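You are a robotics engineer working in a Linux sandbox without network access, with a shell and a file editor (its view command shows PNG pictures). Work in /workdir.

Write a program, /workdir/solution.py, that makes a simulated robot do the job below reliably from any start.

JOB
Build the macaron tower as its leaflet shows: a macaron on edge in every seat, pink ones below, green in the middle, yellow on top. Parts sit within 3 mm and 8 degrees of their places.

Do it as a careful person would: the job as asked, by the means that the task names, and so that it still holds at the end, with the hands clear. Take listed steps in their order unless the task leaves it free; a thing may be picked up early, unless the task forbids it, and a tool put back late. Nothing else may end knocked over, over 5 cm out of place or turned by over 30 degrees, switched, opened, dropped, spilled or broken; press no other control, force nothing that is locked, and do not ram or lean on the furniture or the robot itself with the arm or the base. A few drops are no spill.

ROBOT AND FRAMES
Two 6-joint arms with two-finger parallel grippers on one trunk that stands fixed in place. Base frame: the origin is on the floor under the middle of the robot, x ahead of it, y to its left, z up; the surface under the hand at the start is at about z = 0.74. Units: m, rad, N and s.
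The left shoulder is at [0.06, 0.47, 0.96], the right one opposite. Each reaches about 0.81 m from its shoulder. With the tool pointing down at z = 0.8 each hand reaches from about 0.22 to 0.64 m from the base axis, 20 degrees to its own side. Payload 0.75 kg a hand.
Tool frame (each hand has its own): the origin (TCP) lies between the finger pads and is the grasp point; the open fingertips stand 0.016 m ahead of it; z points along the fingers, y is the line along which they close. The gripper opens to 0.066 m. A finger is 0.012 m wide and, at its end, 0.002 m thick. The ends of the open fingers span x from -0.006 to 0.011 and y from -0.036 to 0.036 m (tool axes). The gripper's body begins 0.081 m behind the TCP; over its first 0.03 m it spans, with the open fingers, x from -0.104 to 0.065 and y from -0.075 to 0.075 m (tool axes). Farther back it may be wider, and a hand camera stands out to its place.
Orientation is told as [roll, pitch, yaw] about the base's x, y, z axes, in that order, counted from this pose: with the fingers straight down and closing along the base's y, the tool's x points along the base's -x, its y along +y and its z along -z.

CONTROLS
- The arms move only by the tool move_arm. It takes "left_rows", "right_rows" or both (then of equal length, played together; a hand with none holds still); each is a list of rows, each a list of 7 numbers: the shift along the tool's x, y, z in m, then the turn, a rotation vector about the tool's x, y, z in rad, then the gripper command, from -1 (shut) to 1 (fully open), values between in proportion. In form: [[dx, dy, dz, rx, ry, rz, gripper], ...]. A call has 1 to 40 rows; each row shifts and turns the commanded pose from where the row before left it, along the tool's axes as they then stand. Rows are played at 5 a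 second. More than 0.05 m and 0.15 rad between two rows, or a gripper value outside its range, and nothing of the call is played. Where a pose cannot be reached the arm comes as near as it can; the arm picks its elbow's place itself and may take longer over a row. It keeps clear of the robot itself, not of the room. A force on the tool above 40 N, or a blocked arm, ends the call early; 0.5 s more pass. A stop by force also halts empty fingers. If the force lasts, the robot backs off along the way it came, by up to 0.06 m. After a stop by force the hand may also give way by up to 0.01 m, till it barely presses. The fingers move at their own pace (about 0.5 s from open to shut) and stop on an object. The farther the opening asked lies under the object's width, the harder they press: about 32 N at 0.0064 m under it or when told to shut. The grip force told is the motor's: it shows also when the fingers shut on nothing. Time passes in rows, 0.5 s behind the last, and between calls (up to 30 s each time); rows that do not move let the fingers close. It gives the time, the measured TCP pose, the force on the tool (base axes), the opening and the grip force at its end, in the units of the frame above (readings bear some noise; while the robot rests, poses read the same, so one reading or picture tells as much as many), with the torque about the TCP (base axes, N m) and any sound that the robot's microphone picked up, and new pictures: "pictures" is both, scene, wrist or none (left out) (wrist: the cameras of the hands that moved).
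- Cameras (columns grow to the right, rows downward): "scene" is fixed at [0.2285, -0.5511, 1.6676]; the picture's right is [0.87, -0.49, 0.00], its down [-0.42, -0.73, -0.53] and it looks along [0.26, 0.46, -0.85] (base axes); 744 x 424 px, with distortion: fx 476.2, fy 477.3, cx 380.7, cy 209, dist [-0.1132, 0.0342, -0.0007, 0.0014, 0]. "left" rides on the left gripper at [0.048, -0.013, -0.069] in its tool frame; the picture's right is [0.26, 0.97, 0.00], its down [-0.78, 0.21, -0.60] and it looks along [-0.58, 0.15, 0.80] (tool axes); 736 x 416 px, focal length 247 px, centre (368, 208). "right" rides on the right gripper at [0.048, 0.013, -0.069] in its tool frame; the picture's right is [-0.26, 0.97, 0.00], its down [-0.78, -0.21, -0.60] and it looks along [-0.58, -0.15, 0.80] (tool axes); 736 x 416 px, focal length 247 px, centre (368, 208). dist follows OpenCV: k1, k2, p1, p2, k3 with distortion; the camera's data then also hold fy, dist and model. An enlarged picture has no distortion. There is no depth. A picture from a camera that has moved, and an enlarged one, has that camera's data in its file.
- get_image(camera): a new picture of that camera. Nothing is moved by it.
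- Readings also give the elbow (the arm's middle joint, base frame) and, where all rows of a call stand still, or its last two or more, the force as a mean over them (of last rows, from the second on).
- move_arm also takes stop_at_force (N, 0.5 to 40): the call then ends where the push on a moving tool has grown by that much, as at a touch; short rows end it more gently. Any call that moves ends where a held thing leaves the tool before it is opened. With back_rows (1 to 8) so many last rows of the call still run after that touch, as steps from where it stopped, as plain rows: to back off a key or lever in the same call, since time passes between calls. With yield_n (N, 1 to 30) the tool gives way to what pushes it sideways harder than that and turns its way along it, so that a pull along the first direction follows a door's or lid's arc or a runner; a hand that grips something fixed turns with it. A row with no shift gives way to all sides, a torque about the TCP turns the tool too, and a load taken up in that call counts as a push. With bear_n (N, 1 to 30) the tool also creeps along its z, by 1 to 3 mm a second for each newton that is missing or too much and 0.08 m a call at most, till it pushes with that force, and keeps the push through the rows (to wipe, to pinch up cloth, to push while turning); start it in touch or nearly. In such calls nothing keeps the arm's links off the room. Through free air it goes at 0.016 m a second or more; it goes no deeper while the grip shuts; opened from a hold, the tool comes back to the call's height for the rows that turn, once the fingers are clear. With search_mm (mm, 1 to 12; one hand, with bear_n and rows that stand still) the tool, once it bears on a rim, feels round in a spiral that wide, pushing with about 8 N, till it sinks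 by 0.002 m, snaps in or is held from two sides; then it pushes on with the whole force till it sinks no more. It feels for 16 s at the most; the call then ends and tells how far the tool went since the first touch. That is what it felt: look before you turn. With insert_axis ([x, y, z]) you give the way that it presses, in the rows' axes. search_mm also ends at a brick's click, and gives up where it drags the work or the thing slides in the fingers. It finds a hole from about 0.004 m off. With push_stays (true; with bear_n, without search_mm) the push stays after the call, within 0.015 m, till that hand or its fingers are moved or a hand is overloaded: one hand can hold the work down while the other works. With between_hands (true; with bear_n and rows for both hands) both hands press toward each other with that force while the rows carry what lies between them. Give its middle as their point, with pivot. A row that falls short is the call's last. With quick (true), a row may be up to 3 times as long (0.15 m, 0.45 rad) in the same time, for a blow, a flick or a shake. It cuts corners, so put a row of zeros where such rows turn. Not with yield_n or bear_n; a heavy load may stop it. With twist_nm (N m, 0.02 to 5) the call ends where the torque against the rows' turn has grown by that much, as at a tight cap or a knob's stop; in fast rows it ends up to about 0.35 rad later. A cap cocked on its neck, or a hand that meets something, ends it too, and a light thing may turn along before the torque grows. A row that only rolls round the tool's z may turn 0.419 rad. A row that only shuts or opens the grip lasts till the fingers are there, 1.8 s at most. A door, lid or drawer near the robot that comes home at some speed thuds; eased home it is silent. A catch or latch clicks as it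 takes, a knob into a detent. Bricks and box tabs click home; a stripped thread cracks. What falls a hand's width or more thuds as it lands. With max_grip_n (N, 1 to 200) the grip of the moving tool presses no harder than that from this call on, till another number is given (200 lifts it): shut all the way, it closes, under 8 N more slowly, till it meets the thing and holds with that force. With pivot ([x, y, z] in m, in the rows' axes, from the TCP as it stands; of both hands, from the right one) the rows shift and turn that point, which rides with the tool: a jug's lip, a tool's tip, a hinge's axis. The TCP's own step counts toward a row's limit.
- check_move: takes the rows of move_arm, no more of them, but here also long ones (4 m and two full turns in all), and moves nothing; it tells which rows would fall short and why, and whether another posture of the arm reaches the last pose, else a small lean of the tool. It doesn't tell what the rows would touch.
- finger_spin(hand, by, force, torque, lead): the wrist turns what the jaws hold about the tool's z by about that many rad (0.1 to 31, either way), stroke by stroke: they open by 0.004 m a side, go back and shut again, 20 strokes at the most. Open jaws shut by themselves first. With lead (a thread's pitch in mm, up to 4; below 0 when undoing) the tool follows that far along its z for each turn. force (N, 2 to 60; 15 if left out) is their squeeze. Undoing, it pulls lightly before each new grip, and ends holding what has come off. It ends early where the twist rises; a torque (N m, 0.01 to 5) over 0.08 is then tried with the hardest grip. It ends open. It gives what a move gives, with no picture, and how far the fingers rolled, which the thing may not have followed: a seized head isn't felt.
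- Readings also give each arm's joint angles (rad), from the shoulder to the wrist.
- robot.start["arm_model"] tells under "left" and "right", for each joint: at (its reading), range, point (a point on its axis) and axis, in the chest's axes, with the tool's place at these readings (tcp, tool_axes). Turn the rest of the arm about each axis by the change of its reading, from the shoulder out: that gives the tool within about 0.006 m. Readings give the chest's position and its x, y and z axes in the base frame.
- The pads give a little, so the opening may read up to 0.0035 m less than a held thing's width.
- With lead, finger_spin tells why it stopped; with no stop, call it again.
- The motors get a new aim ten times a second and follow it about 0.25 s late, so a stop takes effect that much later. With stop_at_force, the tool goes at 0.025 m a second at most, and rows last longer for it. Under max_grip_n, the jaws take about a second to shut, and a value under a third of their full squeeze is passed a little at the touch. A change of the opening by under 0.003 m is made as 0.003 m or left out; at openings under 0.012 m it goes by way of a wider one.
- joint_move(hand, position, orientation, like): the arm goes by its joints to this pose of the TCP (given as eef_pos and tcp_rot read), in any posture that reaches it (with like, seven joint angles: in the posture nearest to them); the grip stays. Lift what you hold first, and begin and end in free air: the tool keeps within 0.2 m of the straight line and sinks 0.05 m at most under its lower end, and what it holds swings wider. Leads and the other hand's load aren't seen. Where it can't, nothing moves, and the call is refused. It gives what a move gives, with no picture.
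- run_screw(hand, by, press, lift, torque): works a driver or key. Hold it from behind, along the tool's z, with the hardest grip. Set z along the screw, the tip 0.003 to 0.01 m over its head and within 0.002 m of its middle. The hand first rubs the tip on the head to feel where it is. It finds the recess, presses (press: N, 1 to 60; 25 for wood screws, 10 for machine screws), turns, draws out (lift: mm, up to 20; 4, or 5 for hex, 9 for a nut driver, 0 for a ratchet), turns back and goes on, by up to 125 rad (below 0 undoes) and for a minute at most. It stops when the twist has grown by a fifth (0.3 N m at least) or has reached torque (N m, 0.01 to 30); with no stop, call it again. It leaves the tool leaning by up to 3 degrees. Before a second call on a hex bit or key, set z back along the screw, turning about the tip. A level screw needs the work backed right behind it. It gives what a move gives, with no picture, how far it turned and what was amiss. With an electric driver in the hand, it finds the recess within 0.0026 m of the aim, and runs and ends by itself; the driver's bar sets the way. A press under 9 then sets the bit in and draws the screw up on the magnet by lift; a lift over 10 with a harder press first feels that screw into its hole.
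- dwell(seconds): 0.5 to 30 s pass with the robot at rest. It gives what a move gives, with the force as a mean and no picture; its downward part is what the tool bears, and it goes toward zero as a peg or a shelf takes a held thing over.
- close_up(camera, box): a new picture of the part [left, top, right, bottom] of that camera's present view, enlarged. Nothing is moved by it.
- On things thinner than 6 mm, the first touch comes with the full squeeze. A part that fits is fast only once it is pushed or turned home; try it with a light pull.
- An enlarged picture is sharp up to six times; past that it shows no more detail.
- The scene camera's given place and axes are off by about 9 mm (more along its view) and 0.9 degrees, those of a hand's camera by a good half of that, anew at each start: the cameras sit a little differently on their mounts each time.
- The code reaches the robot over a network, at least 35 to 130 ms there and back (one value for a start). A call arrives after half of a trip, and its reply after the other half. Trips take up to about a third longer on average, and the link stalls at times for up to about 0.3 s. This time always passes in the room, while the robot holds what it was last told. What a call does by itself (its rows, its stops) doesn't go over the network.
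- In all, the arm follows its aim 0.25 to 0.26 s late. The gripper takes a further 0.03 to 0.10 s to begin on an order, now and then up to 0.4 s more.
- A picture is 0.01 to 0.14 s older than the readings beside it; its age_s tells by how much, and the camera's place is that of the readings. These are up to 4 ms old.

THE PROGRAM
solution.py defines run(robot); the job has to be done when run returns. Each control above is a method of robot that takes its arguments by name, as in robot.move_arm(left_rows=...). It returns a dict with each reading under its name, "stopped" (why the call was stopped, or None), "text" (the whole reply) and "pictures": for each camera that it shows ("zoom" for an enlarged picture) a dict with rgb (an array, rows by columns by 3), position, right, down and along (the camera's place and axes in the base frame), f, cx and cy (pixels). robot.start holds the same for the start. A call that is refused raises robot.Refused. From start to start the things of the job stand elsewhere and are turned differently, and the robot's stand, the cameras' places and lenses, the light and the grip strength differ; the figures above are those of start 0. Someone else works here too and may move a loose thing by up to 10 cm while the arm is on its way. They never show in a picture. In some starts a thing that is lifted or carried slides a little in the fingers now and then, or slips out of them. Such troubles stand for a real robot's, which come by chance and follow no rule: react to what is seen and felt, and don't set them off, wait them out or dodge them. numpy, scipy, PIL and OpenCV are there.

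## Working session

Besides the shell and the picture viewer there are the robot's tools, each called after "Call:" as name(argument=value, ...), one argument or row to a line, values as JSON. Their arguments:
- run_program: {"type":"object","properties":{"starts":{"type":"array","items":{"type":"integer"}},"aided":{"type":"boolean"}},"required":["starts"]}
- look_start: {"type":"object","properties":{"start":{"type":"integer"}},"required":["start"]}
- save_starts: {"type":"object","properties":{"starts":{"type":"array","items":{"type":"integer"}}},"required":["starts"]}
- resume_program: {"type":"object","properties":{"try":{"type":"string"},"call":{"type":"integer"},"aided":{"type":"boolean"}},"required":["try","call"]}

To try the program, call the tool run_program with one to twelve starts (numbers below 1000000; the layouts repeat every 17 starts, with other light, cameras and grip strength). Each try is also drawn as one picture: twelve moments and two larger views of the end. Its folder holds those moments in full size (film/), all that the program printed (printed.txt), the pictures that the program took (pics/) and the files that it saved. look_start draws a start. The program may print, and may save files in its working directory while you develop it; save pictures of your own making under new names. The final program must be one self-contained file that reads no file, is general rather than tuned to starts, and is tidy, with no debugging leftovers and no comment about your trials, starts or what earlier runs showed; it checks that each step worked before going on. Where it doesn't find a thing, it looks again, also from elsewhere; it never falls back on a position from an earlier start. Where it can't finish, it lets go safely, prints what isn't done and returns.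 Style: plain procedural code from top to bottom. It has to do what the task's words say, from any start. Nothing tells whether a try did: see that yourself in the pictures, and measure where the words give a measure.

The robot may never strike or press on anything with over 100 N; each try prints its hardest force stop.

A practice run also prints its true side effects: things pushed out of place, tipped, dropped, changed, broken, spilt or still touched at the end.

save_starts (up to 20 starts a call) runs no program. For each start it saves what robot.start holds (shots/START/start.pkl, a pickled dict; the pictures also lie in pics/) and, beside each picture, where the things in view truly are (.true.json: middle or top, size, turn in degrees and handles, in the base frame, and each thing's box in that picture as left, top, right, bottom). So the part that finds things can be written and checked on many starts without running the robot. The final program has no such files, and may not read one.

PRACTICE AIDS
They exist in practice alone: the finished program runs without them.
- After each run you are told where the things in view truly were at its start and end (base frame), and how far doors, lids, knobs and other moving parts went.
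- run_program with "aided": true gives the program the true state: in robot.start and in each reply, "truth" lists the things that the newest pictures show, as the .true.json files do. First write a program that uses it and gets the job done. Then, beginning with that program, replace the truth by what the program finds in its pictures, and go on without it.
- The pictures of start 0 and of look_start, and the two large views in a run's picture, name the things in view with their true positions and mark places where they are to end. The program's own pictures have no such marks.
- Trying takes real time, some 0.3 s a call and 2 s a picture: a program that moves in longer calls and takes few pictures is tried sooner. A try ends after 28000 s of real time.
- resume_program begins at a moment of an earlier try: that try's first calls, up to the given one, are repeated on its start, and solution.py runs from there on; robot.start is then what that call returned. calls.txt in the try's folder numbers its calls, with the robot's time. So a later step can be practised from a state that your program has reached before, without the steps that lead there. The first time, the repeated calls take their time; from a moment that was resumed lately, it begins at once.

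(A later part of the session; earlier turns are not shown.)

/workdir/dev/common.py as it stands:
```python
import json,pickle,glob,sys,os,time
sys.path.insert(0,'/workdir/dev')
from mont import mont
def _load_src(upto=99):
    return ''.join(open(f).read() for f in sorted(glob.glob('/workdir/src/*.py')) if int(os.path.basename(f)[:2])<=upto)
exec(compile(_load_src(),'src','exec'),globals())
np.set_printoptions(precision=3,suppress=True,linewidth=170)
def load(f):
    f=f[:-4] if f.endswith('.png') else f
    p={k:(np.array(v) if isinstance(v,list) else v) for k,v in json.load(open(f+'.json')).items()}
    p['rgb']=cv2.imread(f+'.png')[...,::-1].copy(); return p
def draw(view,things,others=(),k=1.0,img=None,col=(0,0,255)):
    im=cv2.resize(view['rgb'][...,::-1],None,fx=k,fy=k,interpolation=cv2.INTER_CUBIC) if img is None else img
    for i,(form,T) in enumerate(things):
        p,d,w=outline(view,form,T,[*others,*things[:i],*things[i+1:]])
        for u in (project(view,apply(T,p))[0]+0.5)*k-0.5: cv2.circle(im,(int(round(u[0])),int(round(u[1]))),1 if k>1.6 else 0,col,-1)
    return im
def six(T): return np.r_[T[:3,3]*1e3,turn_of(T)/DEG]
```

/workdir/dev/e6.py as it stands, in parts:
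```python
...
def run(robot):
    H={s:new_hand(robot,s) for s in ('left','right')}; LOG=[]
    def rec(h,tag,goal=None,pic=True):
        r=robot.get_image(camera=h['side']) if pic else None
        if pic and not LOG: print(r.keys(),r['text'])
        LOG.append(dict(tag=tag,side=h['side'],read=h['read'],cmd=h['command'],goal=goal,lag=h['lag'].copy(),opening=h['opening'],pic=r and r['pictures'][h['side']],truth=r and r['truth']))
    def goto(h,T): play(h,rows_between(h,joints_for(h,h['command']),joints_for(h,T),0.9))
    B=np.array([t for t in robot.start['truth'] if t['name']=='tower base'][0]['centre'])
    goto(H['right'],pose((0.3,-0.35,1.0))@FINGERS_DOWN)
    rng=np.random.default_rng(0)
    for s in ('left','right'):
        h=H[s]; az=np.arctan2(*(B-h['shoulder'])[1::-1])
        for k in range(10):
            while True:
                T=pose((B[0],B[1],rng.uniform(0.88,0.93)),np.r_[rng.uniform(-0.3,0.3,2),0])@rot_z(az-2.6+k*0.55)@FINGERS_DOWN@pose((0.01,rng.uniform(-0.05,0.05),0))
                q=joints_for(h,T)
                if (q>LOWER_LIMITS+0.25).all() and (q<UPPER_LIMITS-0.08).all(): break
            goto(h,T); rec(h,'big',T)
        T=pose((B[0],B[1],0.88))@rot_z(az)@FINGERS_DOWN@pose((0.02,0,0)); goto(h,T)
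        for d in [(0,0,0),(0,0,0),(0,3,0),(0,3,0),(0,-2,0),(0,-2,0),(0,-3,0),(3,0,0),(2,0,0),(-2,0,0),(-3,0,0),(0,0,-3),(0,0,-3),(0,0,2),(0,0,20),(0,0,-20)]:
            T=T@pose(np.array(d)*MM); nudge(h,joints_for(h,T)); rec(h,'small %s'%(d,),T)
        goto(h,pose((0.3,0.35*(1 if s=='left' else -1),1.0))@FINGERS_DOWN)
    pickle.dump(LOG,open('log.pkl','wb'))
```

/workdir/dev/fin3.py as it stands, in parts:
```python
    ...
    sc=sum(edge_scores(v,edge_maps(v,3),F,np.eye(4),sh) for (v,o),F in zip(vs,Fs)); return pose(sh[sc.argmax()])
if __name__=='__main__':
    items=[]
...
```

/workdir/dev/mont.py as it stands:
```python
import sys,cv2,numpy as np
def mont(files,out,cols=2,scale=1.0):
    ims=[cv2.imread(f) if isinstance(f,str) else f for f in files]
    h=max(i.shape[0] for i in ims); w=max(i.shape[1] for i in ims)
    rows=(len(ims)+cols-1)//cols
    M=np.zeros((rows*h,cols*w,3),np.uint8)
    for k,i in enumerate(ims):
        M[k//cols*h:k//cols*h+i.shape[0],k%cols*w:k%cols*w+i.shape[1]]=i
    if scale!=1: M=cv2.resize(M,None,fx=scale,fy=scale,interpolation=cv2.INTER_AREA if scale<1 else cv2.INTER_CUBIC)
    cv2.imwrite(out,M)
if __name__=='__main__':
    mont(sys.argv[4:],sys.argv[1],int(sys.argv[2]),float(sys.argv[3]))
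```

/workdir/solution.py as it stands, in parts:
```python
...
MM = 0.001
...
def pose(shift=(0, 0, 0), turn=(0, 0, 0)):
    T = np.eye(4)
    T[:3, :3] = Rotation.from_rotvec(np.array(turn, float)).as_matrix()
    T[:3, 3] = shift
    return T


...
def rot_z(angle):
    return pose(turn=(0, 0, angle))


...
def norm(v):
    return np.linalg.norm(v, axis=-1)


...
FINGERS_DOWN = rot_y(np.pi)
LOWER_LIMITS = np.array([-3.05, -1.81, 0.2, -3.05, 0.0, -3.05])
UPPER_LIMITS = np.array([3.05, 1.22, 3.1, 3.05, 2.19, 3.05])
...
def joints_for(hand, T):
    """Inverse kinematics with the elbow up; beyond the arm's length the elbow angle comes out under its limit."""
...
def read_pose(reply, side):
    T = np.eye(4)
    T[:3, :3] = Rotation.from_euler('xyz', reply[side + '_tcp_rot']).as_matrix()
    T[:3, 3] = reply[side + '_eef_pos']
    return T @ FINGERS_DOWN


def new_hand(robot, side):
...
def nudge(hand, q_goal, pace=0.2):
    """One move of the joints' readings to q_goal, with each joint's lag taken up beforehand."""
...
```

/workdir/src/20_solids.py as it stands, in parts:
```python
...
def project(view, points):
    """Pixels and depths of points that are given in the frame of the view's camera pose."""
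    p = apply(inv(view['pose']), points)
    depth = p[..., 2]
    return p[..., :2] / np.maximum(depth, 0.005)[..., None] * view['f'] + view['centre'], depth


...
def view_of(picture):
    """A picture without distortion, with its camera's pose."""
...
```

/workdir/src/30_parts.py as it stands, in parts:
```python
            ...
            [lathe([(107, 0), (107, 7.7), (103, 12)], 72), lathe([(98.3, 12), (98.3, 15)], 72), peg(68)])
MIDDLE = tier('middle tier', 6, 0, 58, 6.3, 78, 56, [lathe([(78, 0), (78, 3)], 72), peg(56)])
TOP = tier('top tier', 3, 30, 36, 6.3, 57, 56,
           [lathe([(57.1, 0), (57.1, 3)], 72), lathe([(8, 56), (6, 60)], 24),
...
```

View /tmp/m.png

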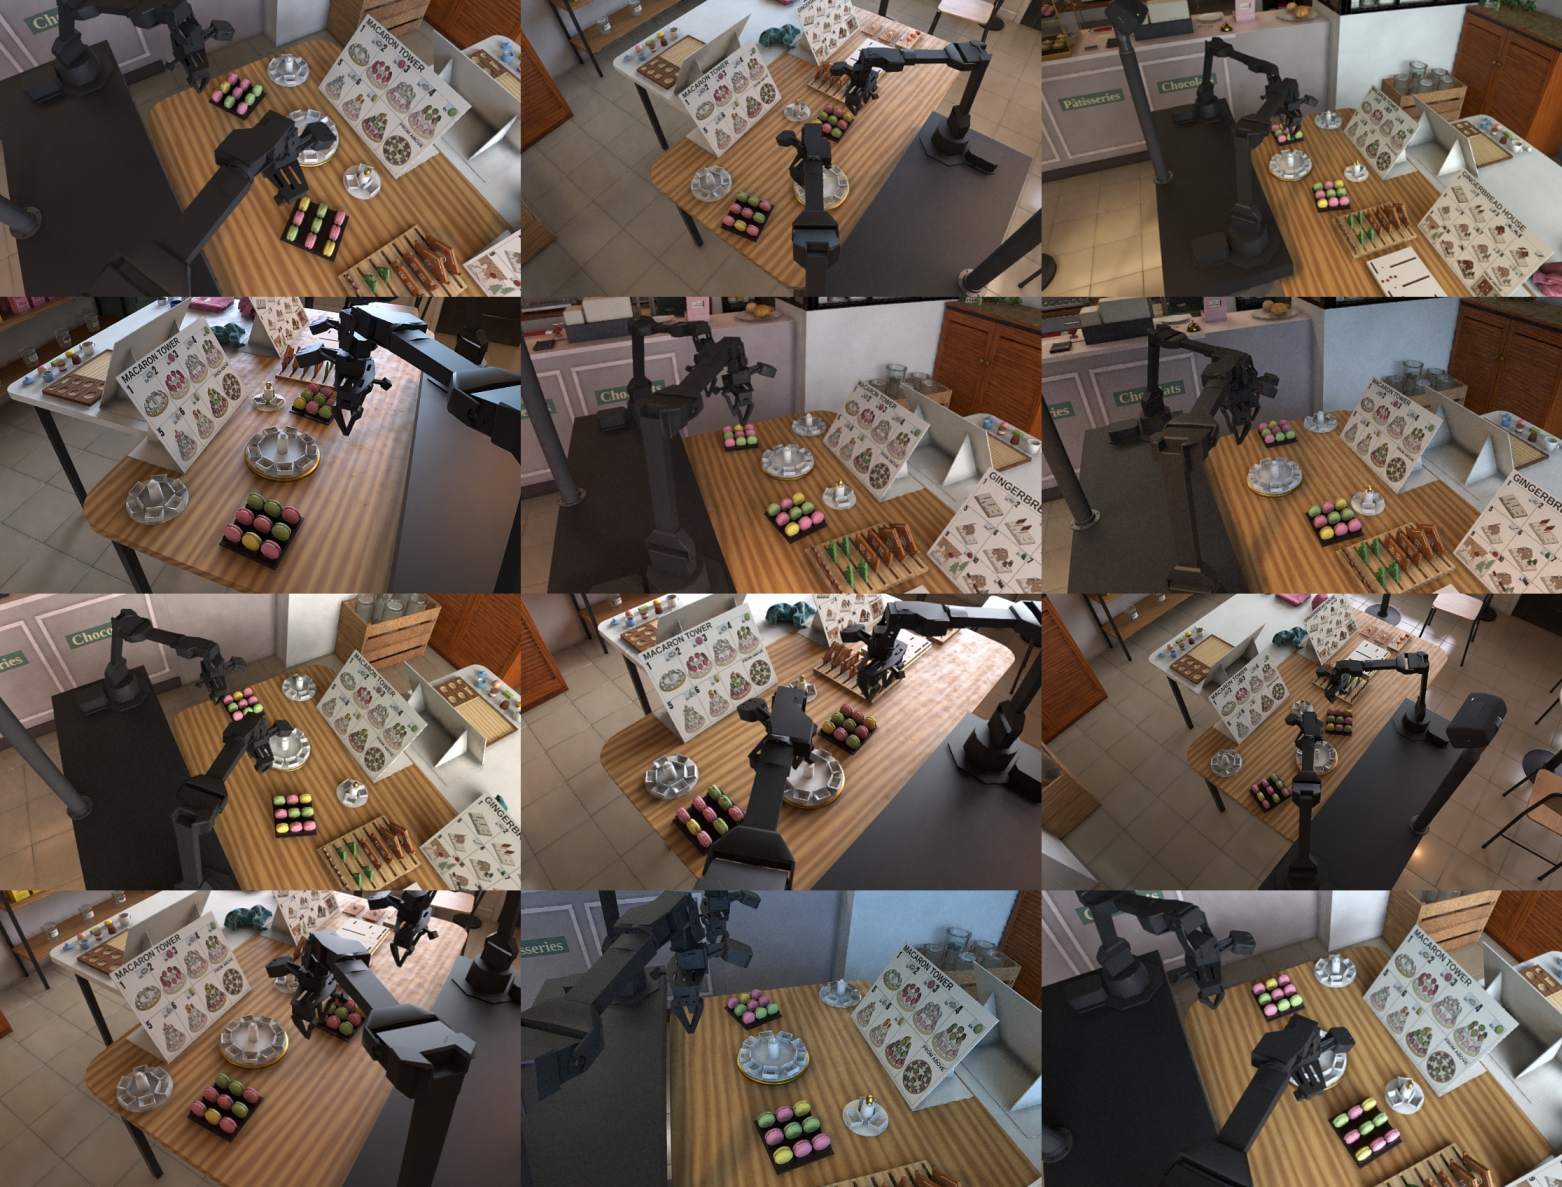

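View /workdir/runs/005_start3/pics/042_left.png

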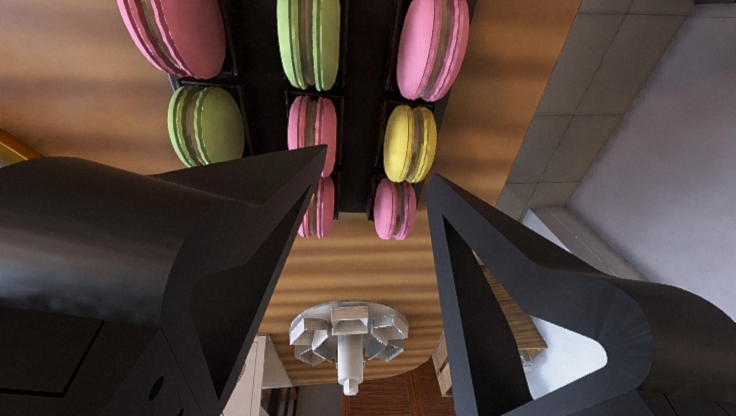

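View /workdir/runs/005_start3/pics/043_zoom.png

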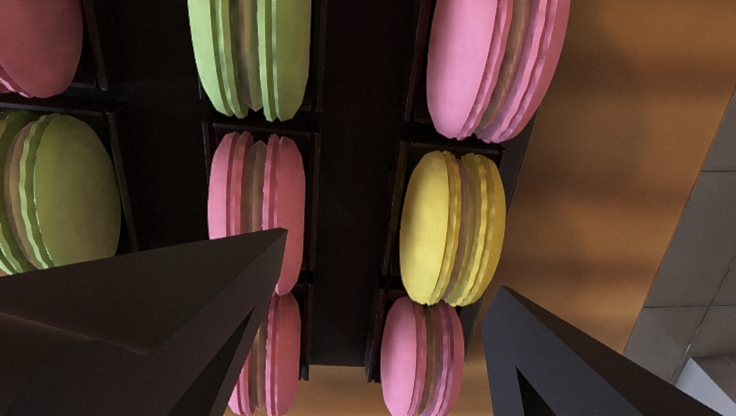

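```bash
cd /workdir/dev && cat ba4.py balib.py | head -80; cat > layouts.py <<'EOF'
from common import *
def layout(s):
    th=[]
    for f in glob.glob(f'/workdir/shots/{s}/pics/*.true.json'): th+=json.load(open(f))['things']
    out={}
    for t in th:
        if t['name'] in('tower base','middle tier','top tier'): out[t['name']]=(*t['centre'][:2],t['yaw'])
        if t['name']=='macaron rack': out['L' if t['centre'][1]>0 else 'R']=(*t['centre'][:2],t['yaw'])
    out['mac']=sorted({(*t['centre'][:2],t['yaw']) for t in th if t['name']=='macaron'})
    out['names']={t['name'] for t in th}
    return out
if __name__=='__main__':
    ims=[]
    for s in range(17):
        L=layout(s); print(s,{k:v for k,v in L.items() if k not in('mac','names')},len(L['mac']))
        p=load(f'/workdir/shots/{s}/pics/000_scene'); v=view_of(p); print('   cam',v['pose'][:3,3])
        X,Y=np.meshgrid(np.arange(1.0,0.05,-0.0025),np.arange(0.65,-0.65,-0.0025),indexing='ij')
        px=project(v,np.dstack([X,Y,0*X+0.74]))[0].astype(np.float32)
        im=cv2.remap(v['rgb'][...,::-1],px,None,cv2.INTER_LINEAR)
        for x in (0.2,): cv2.line(im,(0,int((1-x)/0.0025)),(600,int((1-x)/0.0025)),(0,255,0),1)
        cv2.circle(im,(260,int((1-0.34)/0.0025)),43,(0,0,255),1)
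        cv2.putText(im,str(s),(5,20),0,0.7,(255,255,255),2); ims.append(im)
    ims.append(ims[0]*0)
    cv2.imwrite('/tmp/r1.png',np.vstack([np.hstack(ims[i:i+3]) for i in range(0,9,3)]))
    cv2.imwrite('/tmp/r2.png',np.vstack([np.hstack(ims[i:i+3]) for i in range(9,18,3)]))
EOF
python3 layouts.py
```

```text
from ba import *
from balib import *
M0=dict(r0=8,z0=11.2,r1=14,z1=10,r2=18,z2=8,r3=20,z3=5.5,r4=20.5,z4=3,px=46,py=52,hx=75,hy=80,hz=4,zc=27.5)
def mac(m): 
    pr=[(m['r%d'%i],m['z%d'%i]) for i in range(5)]
    return apply(rot_x(np.pi/2),lathe(pr+[(r,-z) for r,z in pr],32))
def tray(K,m):
    return [mac(m)+np.array([i*m['px'],j*m['py'],m['zc']])*MM for i in (-1,0,1) for j in (-1,0,1)]+[box((-m['hx'],m['hx']),(-m['hy'],m['hy']),(0,m['hz']))]
def tray2(K,m):
    return tray(K,m)+[box((i*46-20.4,i*46+20.4),(j*52-15.1,j*52+15.1),(4,17.8)) for i in (-1,0,1) for j in (-1,0,1)]
IM=[(R3+'009_zoom',(0.463,0.257,175)),(R5+'043_zoom',(0.463,0.257,175)),(R5+'042_left',(0.463,0.257,175)),(R5+'041_left',(0.463,0.257,175))]
F=shape(tray2(0,M0)); items=[]
for f,(x,y,yaw) in IM:
    v=view_of(load(f)); T=pose((x,y,0.74))@rot_z(yaw*DEG)
    c=search(v,F,T,0.024,np.arange(-4,5,2)*DEG,heights=(-0.01,0,0.01))
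    r=max([fit([v],F,C,[0.02]*3+[0.1]*3,widths=(8,6,5,4,3,2)) for C in c],key=lambda r:r[1]); print(six(inv(T)@r[0]),r[1])
    items.append(dict(view=v,key=0,T=r[0]))
m=ba(items,tray2,M0,'z0 z1 z2 r3 z3 r4 hx hy hz zc'.split(),(6,5,4,3,3,2,2,1.5,1.5,1))
F=shape(tray2(0,m),1*MM)
a=draw(items[0]['view'],[(F,items[0]['T'])],k=2)[40:830,340:1220]; b=draw(items[1]['view'],[(F,items[1]['T'])],k=2)[:790,340:1220]
mont([a,b],'m1.jpg',2)
from common import *
def tagged(solids,spacing=1.5*MM,crease=35*DEG):
    """shape + for each sample vertex indices and fraction"""
    F=shape(solids,spacing,crease); idx=[]; off=0
    for c in solids:
        hull=ConvexHull(c)
        face,side=np.nonzero(hull.neighbors>np.arange(len(hull.neighbors))[:,None])
        n1,n2=hull.equations[face,:3],hull.equations[hull.neighbors[face,side],:3]
        ia,ib=hull.simplices[face,(side+1)%3],hull.simplices[face,(side+2)%3]
        count=np.where((n1*n2).sum(1)<0.99999,np.maximum(1,np.round(norm(c[ib]-c[ia])/spacing)),0).astype(int)
        k=np.repeat(np.arange(len(count)),count); al=np.concatenate([(np.arange(n)+0.5)/n for n in count if n])
        idx.append(np.c_[ia[k]+off,ib[k]+off,al]); off+=len(c)
    F['idx']=np.vstack(idx); return F
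from scipy.spatial import cKDTree
def ba(items,solids_of,m,free,widths,prior=3.0,pose_spread=None,verbose=True,spacing=1.5*MM):
    """items: dicts(view,key,T,others[,T0,spread]); solids_of(key,m)"""
    m=dict(m); m0=dict(m)
    for width in widths:
        F={};dV={}
        for K in {it['key'] for it in items}:
            S=solids_of(K,m); F[K]=tagged(S,spacing); V=np.vstack(S); F[K]['tree']=cKDTree(F[K]['edges'][:,:3])
            dV[K]=np.array([(np.vstack(solids_of(K,{**m,n:m[n]+0.01}))-V)/0.01 for n in free])
        n=len(free); N=n+6*len(items); A=np.zeros((N,N)); b=np.zeros(N)
        A[:n,:n]=np.eye(n)/prior**2; b[:n]=-np.array([m[k]-m0[k] for k in free])/prior**2; sc=[]
        for i,it in enumerate(items):
            v,K,T=it['view'],it['key'],it['T']
            p,d,w=outline(v,F[K],T,it.get('others',()))
            if 'keep' in it:
                k=it['keep'](p); p,d,w=p[k],d[k],w[k]
            ix=F[K]['idx'][F[K]['tree'].query(p)[1]]
            px,nr=normals_of(v,apply(T,p),d@T[:3,:3].T)
            o,l=match(*edges_across(v,px,nr,int(2.5*width+1)),width)
            Jp=np.array([((project(v,apply(stepped(T,s),p))[0]-px)*nr).sum(1) for s in np.eye(6)*1e-5]).T/1e-5
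            dP=dV[K][:,ix[:,0].astype(int)]*(1-ix[:,2:])+dV[K][:,ix[:,1].astype(int)]*ix[:,2:]
            Jm=((project(v,apply(T,p+dP*0.01))[0]-px)*nr).sum(2).T/0.01
            J=np.c_[Jm,Jp]; W=w*l/width**2; g=it.get('group',i); k=np.r_[:n,n+6*g:n+6*g+6]
            A[np.ix_(k,k)]+=J.T@(J*W[:,None]); b[k]+=J.T@(W*o)
            s=np.array(it.get('spread',[0.02]*3+[0.1]*3)); k=k[n:]; A[k,k]+=1/s**2
            if 'T0' in it: E=inv(it['T0'])@T; b[k]-=np.r_[E[:3,3],turn_of(E)]/s**2
            sc.append((w*l).sum()/w.sum())
        x=np.linalg.solve(A+np.eye(N)*1e-9,b)
        for k,dx in zip(free,x): m[k]+=dx
        for i,it in enumerate(items): g=it.get('group',i); it['T']=stepped(it['T'],x[n+6*g:n+6*g+6])
        if verbose: print(width,round(np.mean(sc),3),end=' | ',flush=True)
    print(); print({k:round(float(v),2) for k,v in m.items()})
    return m
0 {'tower base': (0.624, -0.096, 93.0), 'middle tier': (0.73, 0.193, -57.0), 'top tier': (0.683, -0.309, -111.0)} 13
   cam [ 0.229 -0.551  1.668]
1 {'tower base': (0.379, -0.075, 71.0), 'middle tier': (0.718, 0.164, -72.0), 'top tier': (0.673, -0.334, -107.0)} 13
   cam [0.033 0.612 1.929]
2 {'tower base': (0.364, -0.013, -103.0), 'middle tier': (0.694, 0.295, 144.0), 'top tier': (0.637, -0.168, -116.0)} 13
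   cam [-0.048 -1.318  1.87 ]
3 {'tower base': (0.512, -0.006, -116.0), 'middle tier': (0.744, 0.269, -1.0), 'top tier': (0.647, -0.24, -102.0)} 13
   cam [0.258 0.743 1.45 ]
4 {'tower base': (0.535, 0.028, 102.0), 'middle tier': (0.739, 0.259, 90.0), 'top tier': (0.616, -0.228, -131.0)} 13
   cam [ 0.078 -1.053  1.552]
5 {'tower base': (0.422, 0.065, 63.0), 'middle tier': (0.758, 0.362, -45.0), 'top tier': (0.661, -0.202, 88.0)} 13
   cam [ 0.091 -0.982  1.595]
6 {'tower base': (0.556, -0.035, 112.0), 'middle tier': (0.775, 0.236, -98.0), 'top tier': (0.684, -0.322, 69.0)} 13
   cam [ 0.129 -0.771  1.919]
7 {'tower base': (0.414, -0.11, 168.0), 'middle tier': (0.699, 0.169, -66.0), 'top tier': (0.68, -0.373, 78.0)} 13
   cam [0.044 0.386 1.61 ]
8 {'tower base': (0.371, -0.058, -94.0), 'middle tier': (0.707, 0.233, -84.0), 'top tier': (0.613, -0.268, -127.0)} 13
   cam [-0.133  0.759  2.306]
9 {'tower base': (0.606, 0.098, 168.0), 'middle tier': (0.758, 0.41, -95.0), 'top tier': (0.663, -0.217, -7.0)} 13
   cam [0.133 0.736 1.561]
10 {'tower base': (0.477, 0.12, 102.0), 'middle tier': (0.794, 0.4, 94.0), 'top tier': (0.653, -0.143, -88.0)} 13
   cam [ 0.306 -0.641  1.452]
11 {'tower base': (0.505, 0.0, 168.0), 'middle tier': (0.746, 0.31, -175.0), 'top tier': (0.691, -0.218, -93.0)} 13
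   cam [ 0.253 -0.49   1.657]
12 {'tower base': (0.42, 0.065, 20.0), 'middle tier': (0.689, 0.325, 126.0), 'top tier': (0.618, -0.205, -117.0)} 13
   cam [ 0.044 -0.434  1.605]
13 {'tower base': (0.569, 0.046, 4.0), 'middle tier': (0.695, 0.317, -88.0), 'top tier': (0.678, -0.155, -93.0)} 13
   cam [0.123 1.074 1.583]
14 {'tower base': (0.513, 0.128, -105.0), 'middle tier': (0.727, 0.387, 101.0), 'top tier': (0.613, -0.158, 1.0)} 13
   cam [0.104 1.146 1.6  ]
15 {'tower base': (0.498, 0.001, -79.0), 'middle tier': (0.625, 0.284, 35.0), 'top tier': (0.637, -0.263, 15.0)} 13
   cam [ 0.302 -0.534  1.675]
16 {'tower base': (0.57, 0.062, -16.0), 'middle tier': (0.687, 0.359, 126.0), 'top tier': (0.624, -0.223, -109.0)} 13
   cam [-0.125  0.931  2.311]
```

View /tmp/r1.png

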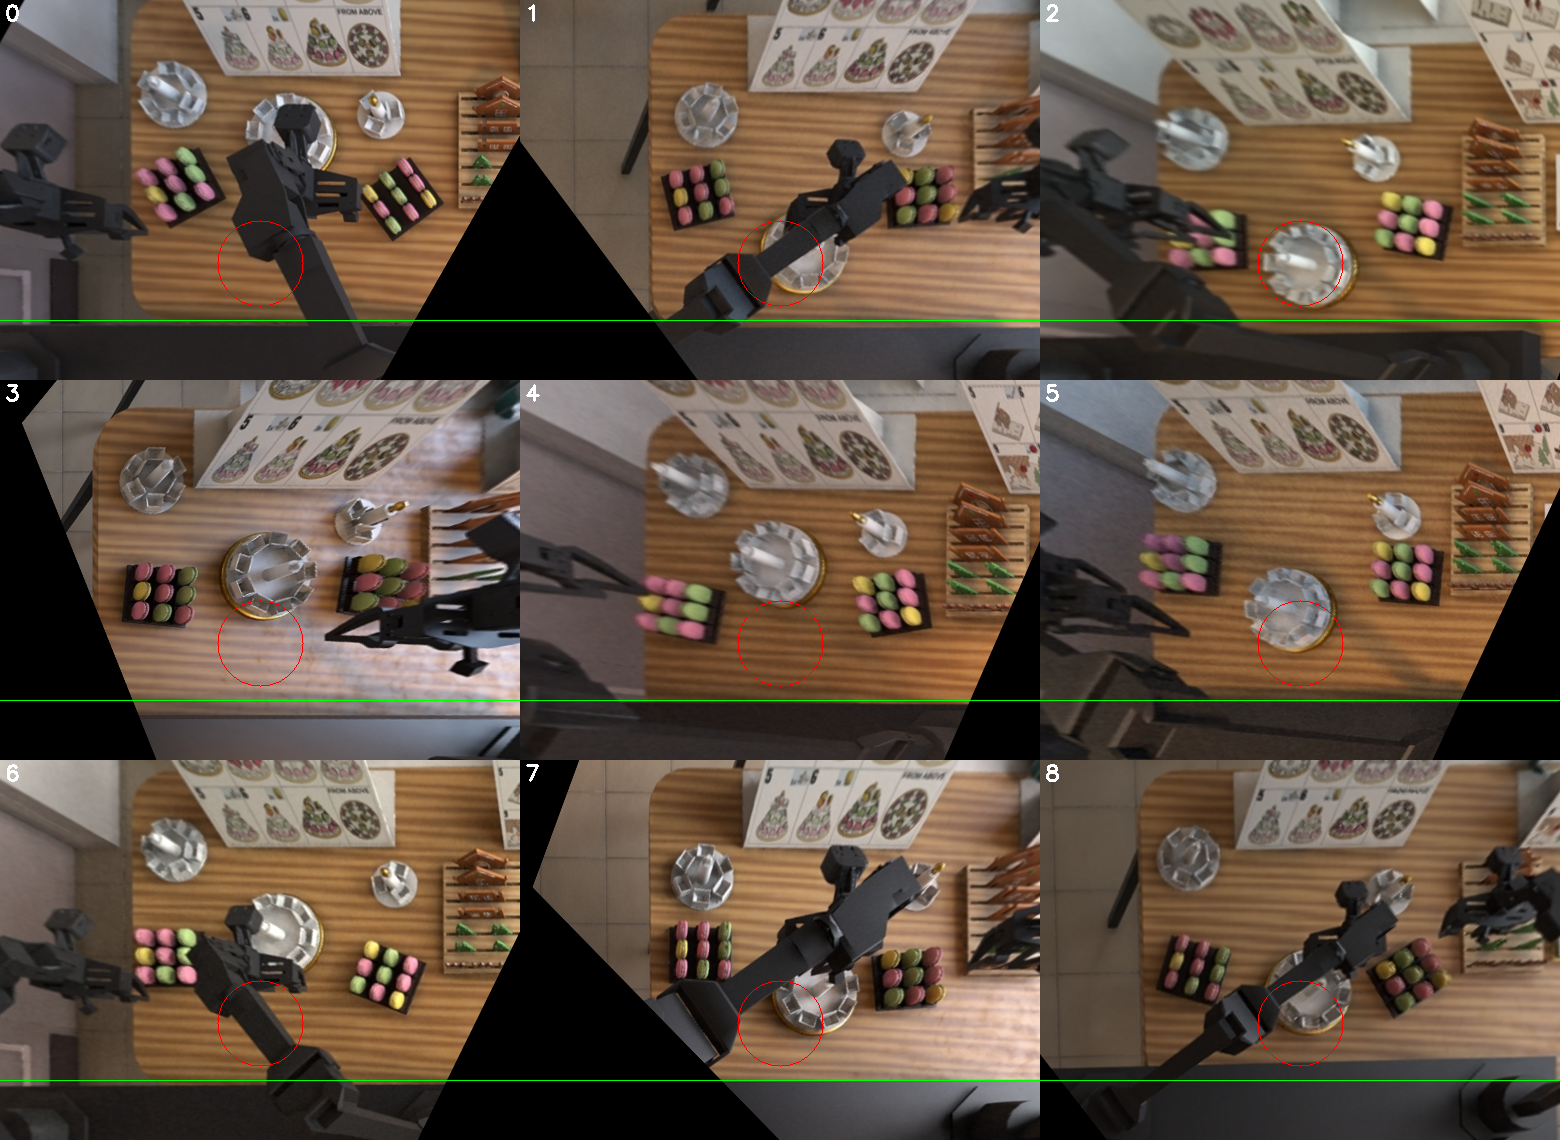

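View /tmp/r2.png

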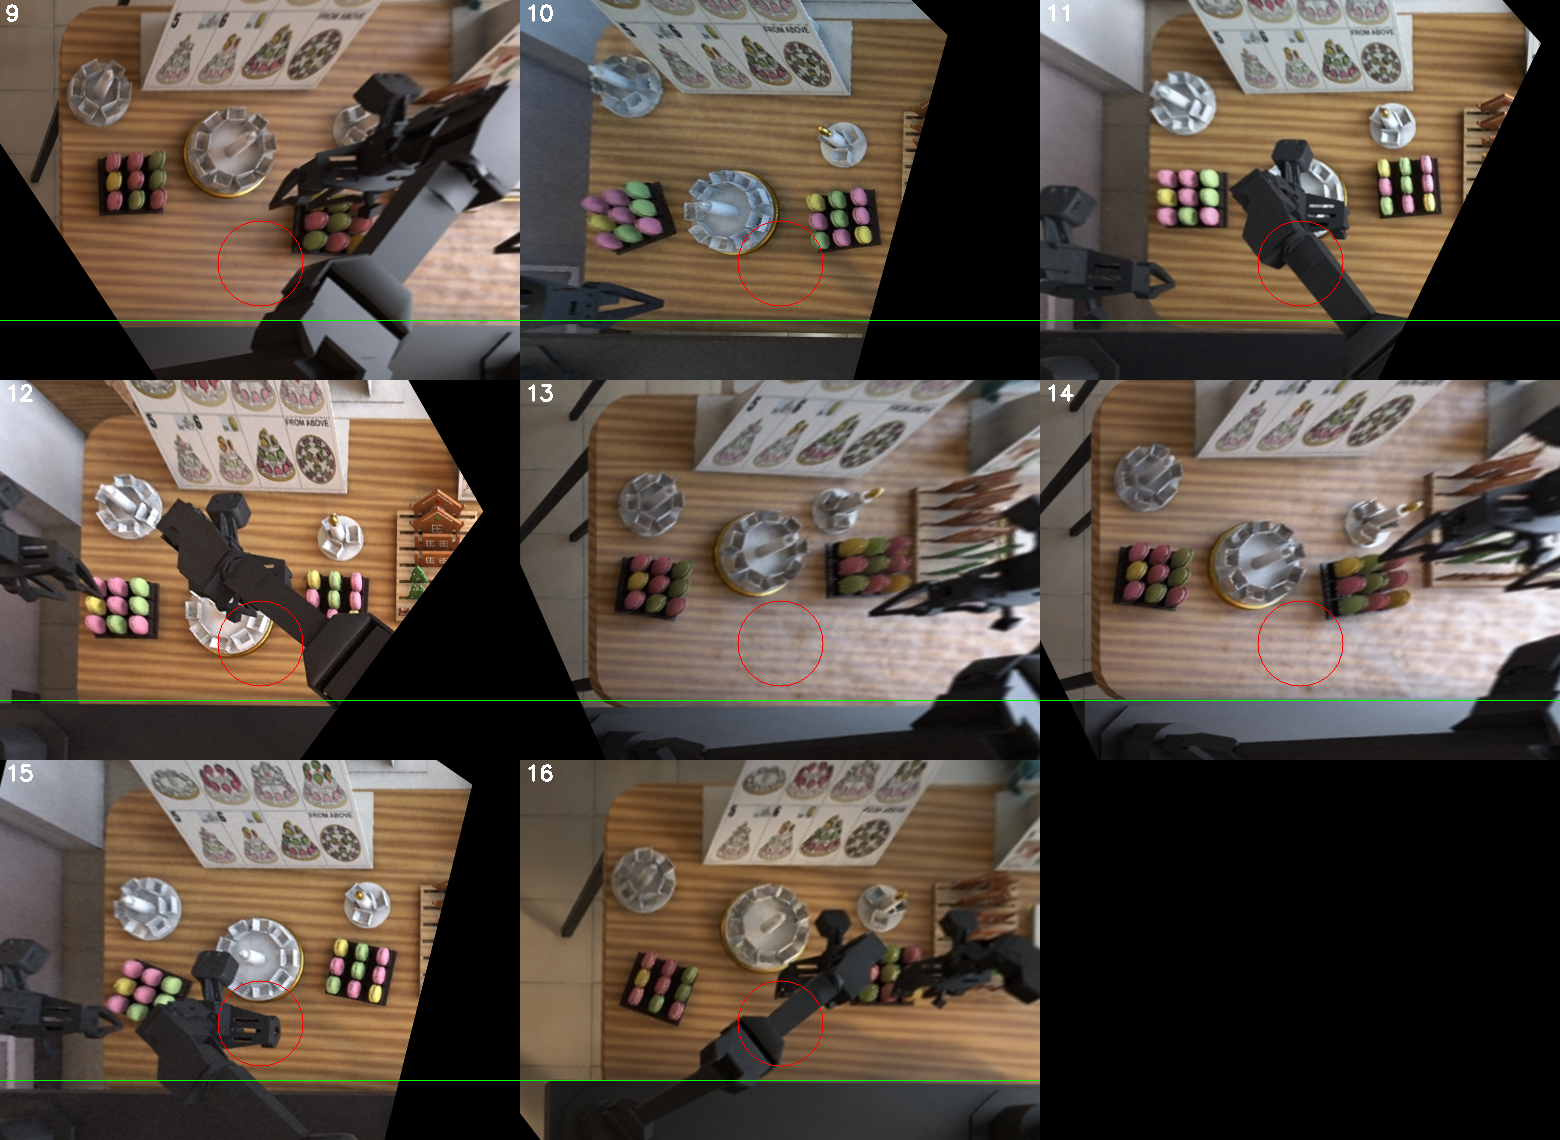

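```bash
cd /workdir && python3 -c "
import pickle
s=pickle.load(open('shots/0/start.pkl','rb'))
for k in ('left','right'): print(k,s['arm_model'][k]['range'],s['arm_model'][k]['at'],s[k+'_joint angles'])
print([k for k in s])
"
cat > dev/e7.py <<'EOF'

import pickle
def run(robot):
    H={s:new_hand(robot,s) for s in ('left','right')}; LOG=[]
    def rec(h,tag,goal):
        LOG.append(dict(tag=tag,side=h['side'],q=joints_for(h,h['read']),c=joints_for(h,h['command']),goal=goal,t=h['reply']['clock'],f=h['reply'][h['side']+'_force']))
    def settle(h,T,tag,n=5,pace=0.2):
        g=joints_for(h,T)
        for i in range(n):
            nudge(h,g,pace); rec(h,'%s %d'%(tag,i),g); pace=0.2
            if norm((h['read']-T)[:3,3])<0.4*MM: break
    rng=np.random.default_rng(0)
    for s,sg in (('left',1),('right',-1)):
        h=H[s]; settle(h,pose((0.3,0.35*sg,1.0))@FINGERS_DOWN,'park',1,0.9)
    for s,sg in (('left',1),('right',-1)):
        h=H[s]
        for k in range(12):
            while True:
                c=(0.34,0.04*sg) if k%2 else (0.46,0.27*sg)
                T=pose((c[0]+rng.uniform(-0.08,0.08),c[1]+rng.uniform(-0.06,0.06),rng.uniform(0.9,0.95)),np.r_[rng.uniform(-0.15,0.15,2),0])@rot_z(rng.uniform(-3,3))@FINGERS_DOWN
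                q=joints_for(h,T@pose((0,0,0.045)))
                if (q>LOWER_LIMITS+0.25).all() and (q<UPPER_LIMITS-0.08).all(): break
            settle(h,T,'big',1,0.9)
            T=T@pose((0,0,0.025)); settle(h,T,'down')
            if k%4==0:
                r=robot.dwell(seconds=3); h['read']=read_pose(r,s); h['reply']=r; rec(h,'dwell',joints_for(h,T))
            T=T@pose(rng.normal(0,1.2*MM,3)); settle(h,T,'fix')
            T=T@pose((0,0,0.009)); settle(h,T,'in1',1)
            T=T@pose((0,0,0.009)); settle(h,T,'in2',3)
            T=T@pose((0,0,-0.02)); settle(h,T,'out',1)
            T=T@pose((0,0,-0.04)); settle(h,T,'up',1,0.5)
        settle(h,pose((0.3,0.35*sg,1.0))@FINGERS_DOWN,'park',1,0.9)
    pickle.dump(LOG,open('log.pkl','wb'))
EOF
cat src/*.py dev/e7.py > solution.py
```

```text
left [[-3.05433, 3.05433], [-1.81514, 1.22173], [0.0, 0.0], [0.03491, 3.10669], [-3.05433, 3.05433], [-1.8326, 2.19911], [-3.05433, 3.05433]] [0.96726, 0.61802, 0.0, 0.74281, 0.00105, 1.80642, 0.96325] [0.967, 0.618, 0.0, 0.744, 0.002, 1.806, 0.963]
right [[-3.05433, 3.05433], [-1.81514, 1.22173], [0.0, 0.0], [0.03491, 3.10669], [-3.05433, 3.05433], [-1.8326, 2.19911], [-3.05433, 3.05433]] [0.48049, 0.00367, 0.0, 1.6633, 0.0, 1.49627, 0.47822] [0.48, 0.003, 0.0, 1.663, 0.0, 1.496, 0.478]
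['stopped', 'text', 'clock', 'left_eef_pos', 'left_tcp_rot', 'left_force', 'left_ft_torque', 'left_opening', 'left_gripper_force', 'left_joint angles', 'left_elbow', 'right_eef_pos', 'right_tcp_rot', 'right_force', 'right_ft_torque', 'right_opening', 'right_gripper_force', 'right_joint angles', 'right_elbow', 'chest position', 'chest axes', 'pictures', 'arm_model']
```

Call:
run_program(
  starts=[4,5],
  aided=true,
)

```text
start 4: the program ran to its end; ended at 472 s after 414 calls; force stops 0; side effects: none; picture: runs/010_start4/film.png
truly, at the start (base frame, m): tower base middle [0.535, 0.028, 0.78], turned 102.0 degrees; middle tier middle [0.739, 0.259, 0.774], turned 90.0 degrees; top tier middle [0.616, -0.228, 0.779], turned -131.0 degrees; macaron middle [0.384, 0.33, 0.768], turned 169.0 degrees; macaron middle [0.364, 0.228, 0.768], turned 169.0 degrees; macaron middle [0.419, 0.271, 0.768], turned 169.0 degrees; macaron middle [0.474, 0.313, 0.768], turned 169.0 degrees; macaron middle [0.464, 0.262, 0.768], turned 169.0 degrees; macaron middle [0.392, -0.273, 0.768], turned -170.0 degrees; macaron middle [0.428, -0.214, 0.768], turned -170.0 degrees; macaron middle [0.446, -0.316, 0.768], turned -170.0 degrees; macaron middle [0.491, -0.309, 0.768], turned -170.0 degrees; macaron middle [0.374, 0.279, 0.768], turned 169.0 degrees; macaron middle [0.41, 0.22, 0.768], turned 169.0 degrees; macaron middle [0.455, 0.211, 0.768], turned 169.0 degrees; macaron middle [0.383, -0.222, 0.768], turned -170.0 degrees
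truly, at the end (base frame, m): tower base middle [0.535, 0.028, 0.78], turned 102.0 degrees; middle tier middle [0.739, 0.259, 0.774], turned 90.0 degrees; top tier middle [0.616, -0.228, 0.779], turned -131.0 degrees; macaron middle [0.384, 0.33, 0.768], turned 169.0 degrees; macaron middle [0.364, 0.228, 0.768], turned 169.0 degrees; macaron middle [0.419, 0.271, 0.768], turned 169.0 degrees; macaron middle [0.474, 0.313, 0.768], turned 169.0 degrees; macaron middle [0.464, 0.262, 0.768], turned 169.0 degrees; macaron middle [0.392, -0.273, 0.768], turned -170.0 degrees; macaron middle [0.428, -0.214, 0.768], turned -170.0 degrees; macaron middle [0.446, -0.316, 0.768], turned -170.0 degrees; macaron middle [0.491, -0.309, 0.768], turned -170.0 degrees; macaron middle [0.374, 0.279, 0.768], turned 169.0 degrees; macaron middle [0.41, 0.22, 0.768], turned 169.0 degrees; macaron middle [0.455, 0.211, 0.768], turned 169.0 degrees; macaron middle [0.383, -0.222, 0.768], turned -170.0 degrees

start 5: the program crashed; ended at 432 s after 375 calls; force stops 0; side effects: none; picture: runs/010_start5/film.png
truly, at the start (base frame, m): tower base middle [0.422, 0.065, 0.78], turned 63.0 degrees; middle tier middle [0.758, 0.362, 0.774], turned -45.0 degrees; top tier middle [0.661, -0.202, 0.779], turned 88.0 degrees; macaron middle [0.493, 0.401, 0.768], turned 176.0 degrees; macaron middle [0.486, 0.297, 0.768], turned 176.0 degrees; macaron middle [0.535, 0.346, 0.768], turned 176.0 degrees; macaron middle [0.585, 0.395, 0.768], turned 176.0 degrees; macaron middle [0.581, 0.343, 0.768], turned 176.0 degrees; macaron middle [0.464, -0.233, 0.768], turned 175.0 degrees; macaron middle [0.514, -0.185, 0.768], turned 175.0 degrees; macaron middle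 [0.505, -0.288, 0.768], turned 175.0 degrees; macaron middle [0.551, -0.292, 0.768], turned 175.0 degrees; macaron middle [0.489, 0.349, 0.768], turned 176.0 degrees; macaron middle [0.532, 0.294, 0.768], turned 176.0 degrees; macaron middle [0.578, 0.291, 0.768], turned 176.0 degrees; macaron middle [0.468, -0.181, 0.768], turned 175.0 degrees
truly, at the end (base frame, m): tower base middle [0.422, 0.065, 0.78], turned 63.0 degrees; middle tier middle [0.758, 0.362, 0.774], turned -45.0 degrees; top tier middle [0.661, -0.202, 0.779], turned 88.0 degrees; macaron middle [0.493, 0.401, 0.768], turned 176.0 degrees; macaron middle [0.486, 0.297, 0.768], turned 176.0 degrees; macaron middle [0.535, 0.346, 0.768], turned 176.0 degrees; macaron middle [0.585, 0.395, 0.768], turned 176.0 degrees; macaron middle [0.581, 0.343, 0.768], turned 176.0 degrees; macaron middle [0.464, -0.233, 0.768], turned 175.0 degrees; macaron middle [0.514, -0.185, 0.768], turned 175.0 degrees; macaron middle [0.505, -0.288, 0.768], turned 175.0 degrees; macaron middle [0.551, -0.292, 0.768], turned 175.0 degrees; macaron middle [0.489, 0.349, 0.768], turned 176.0 degrees; macaron middle [0.532, 0.294, 0.768], turned 176.0 degrees; macaron middle [0.578, 0.291, 0.768], turned 176.0 degrees; macaron middle [0.468, -0.181, 0.768], turned 175.0 degrees
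Traceback (most recent call last):
  File "solution.py", line 405, in run
    settle(h,T,'big',1,0.9)
    ~~~~~~^^^^^^^^^^^^^^^^^
  File "solution.py", line 392, in settle
    nudge(h,g,pace); rec(h,'%s %d'%(tag,i),g); pace=0.2
    ~~~~~^^^^^^^^^^
  File "solution.py", line 378, in nudge
    played = play(hand, poses)
  File "solution.py", line 355, in play
    reply = hand['robot'].move_arm(**{side + '_rows': rows}, **options)
Refused: row 1 steps farther than a row can; nothing moved
```

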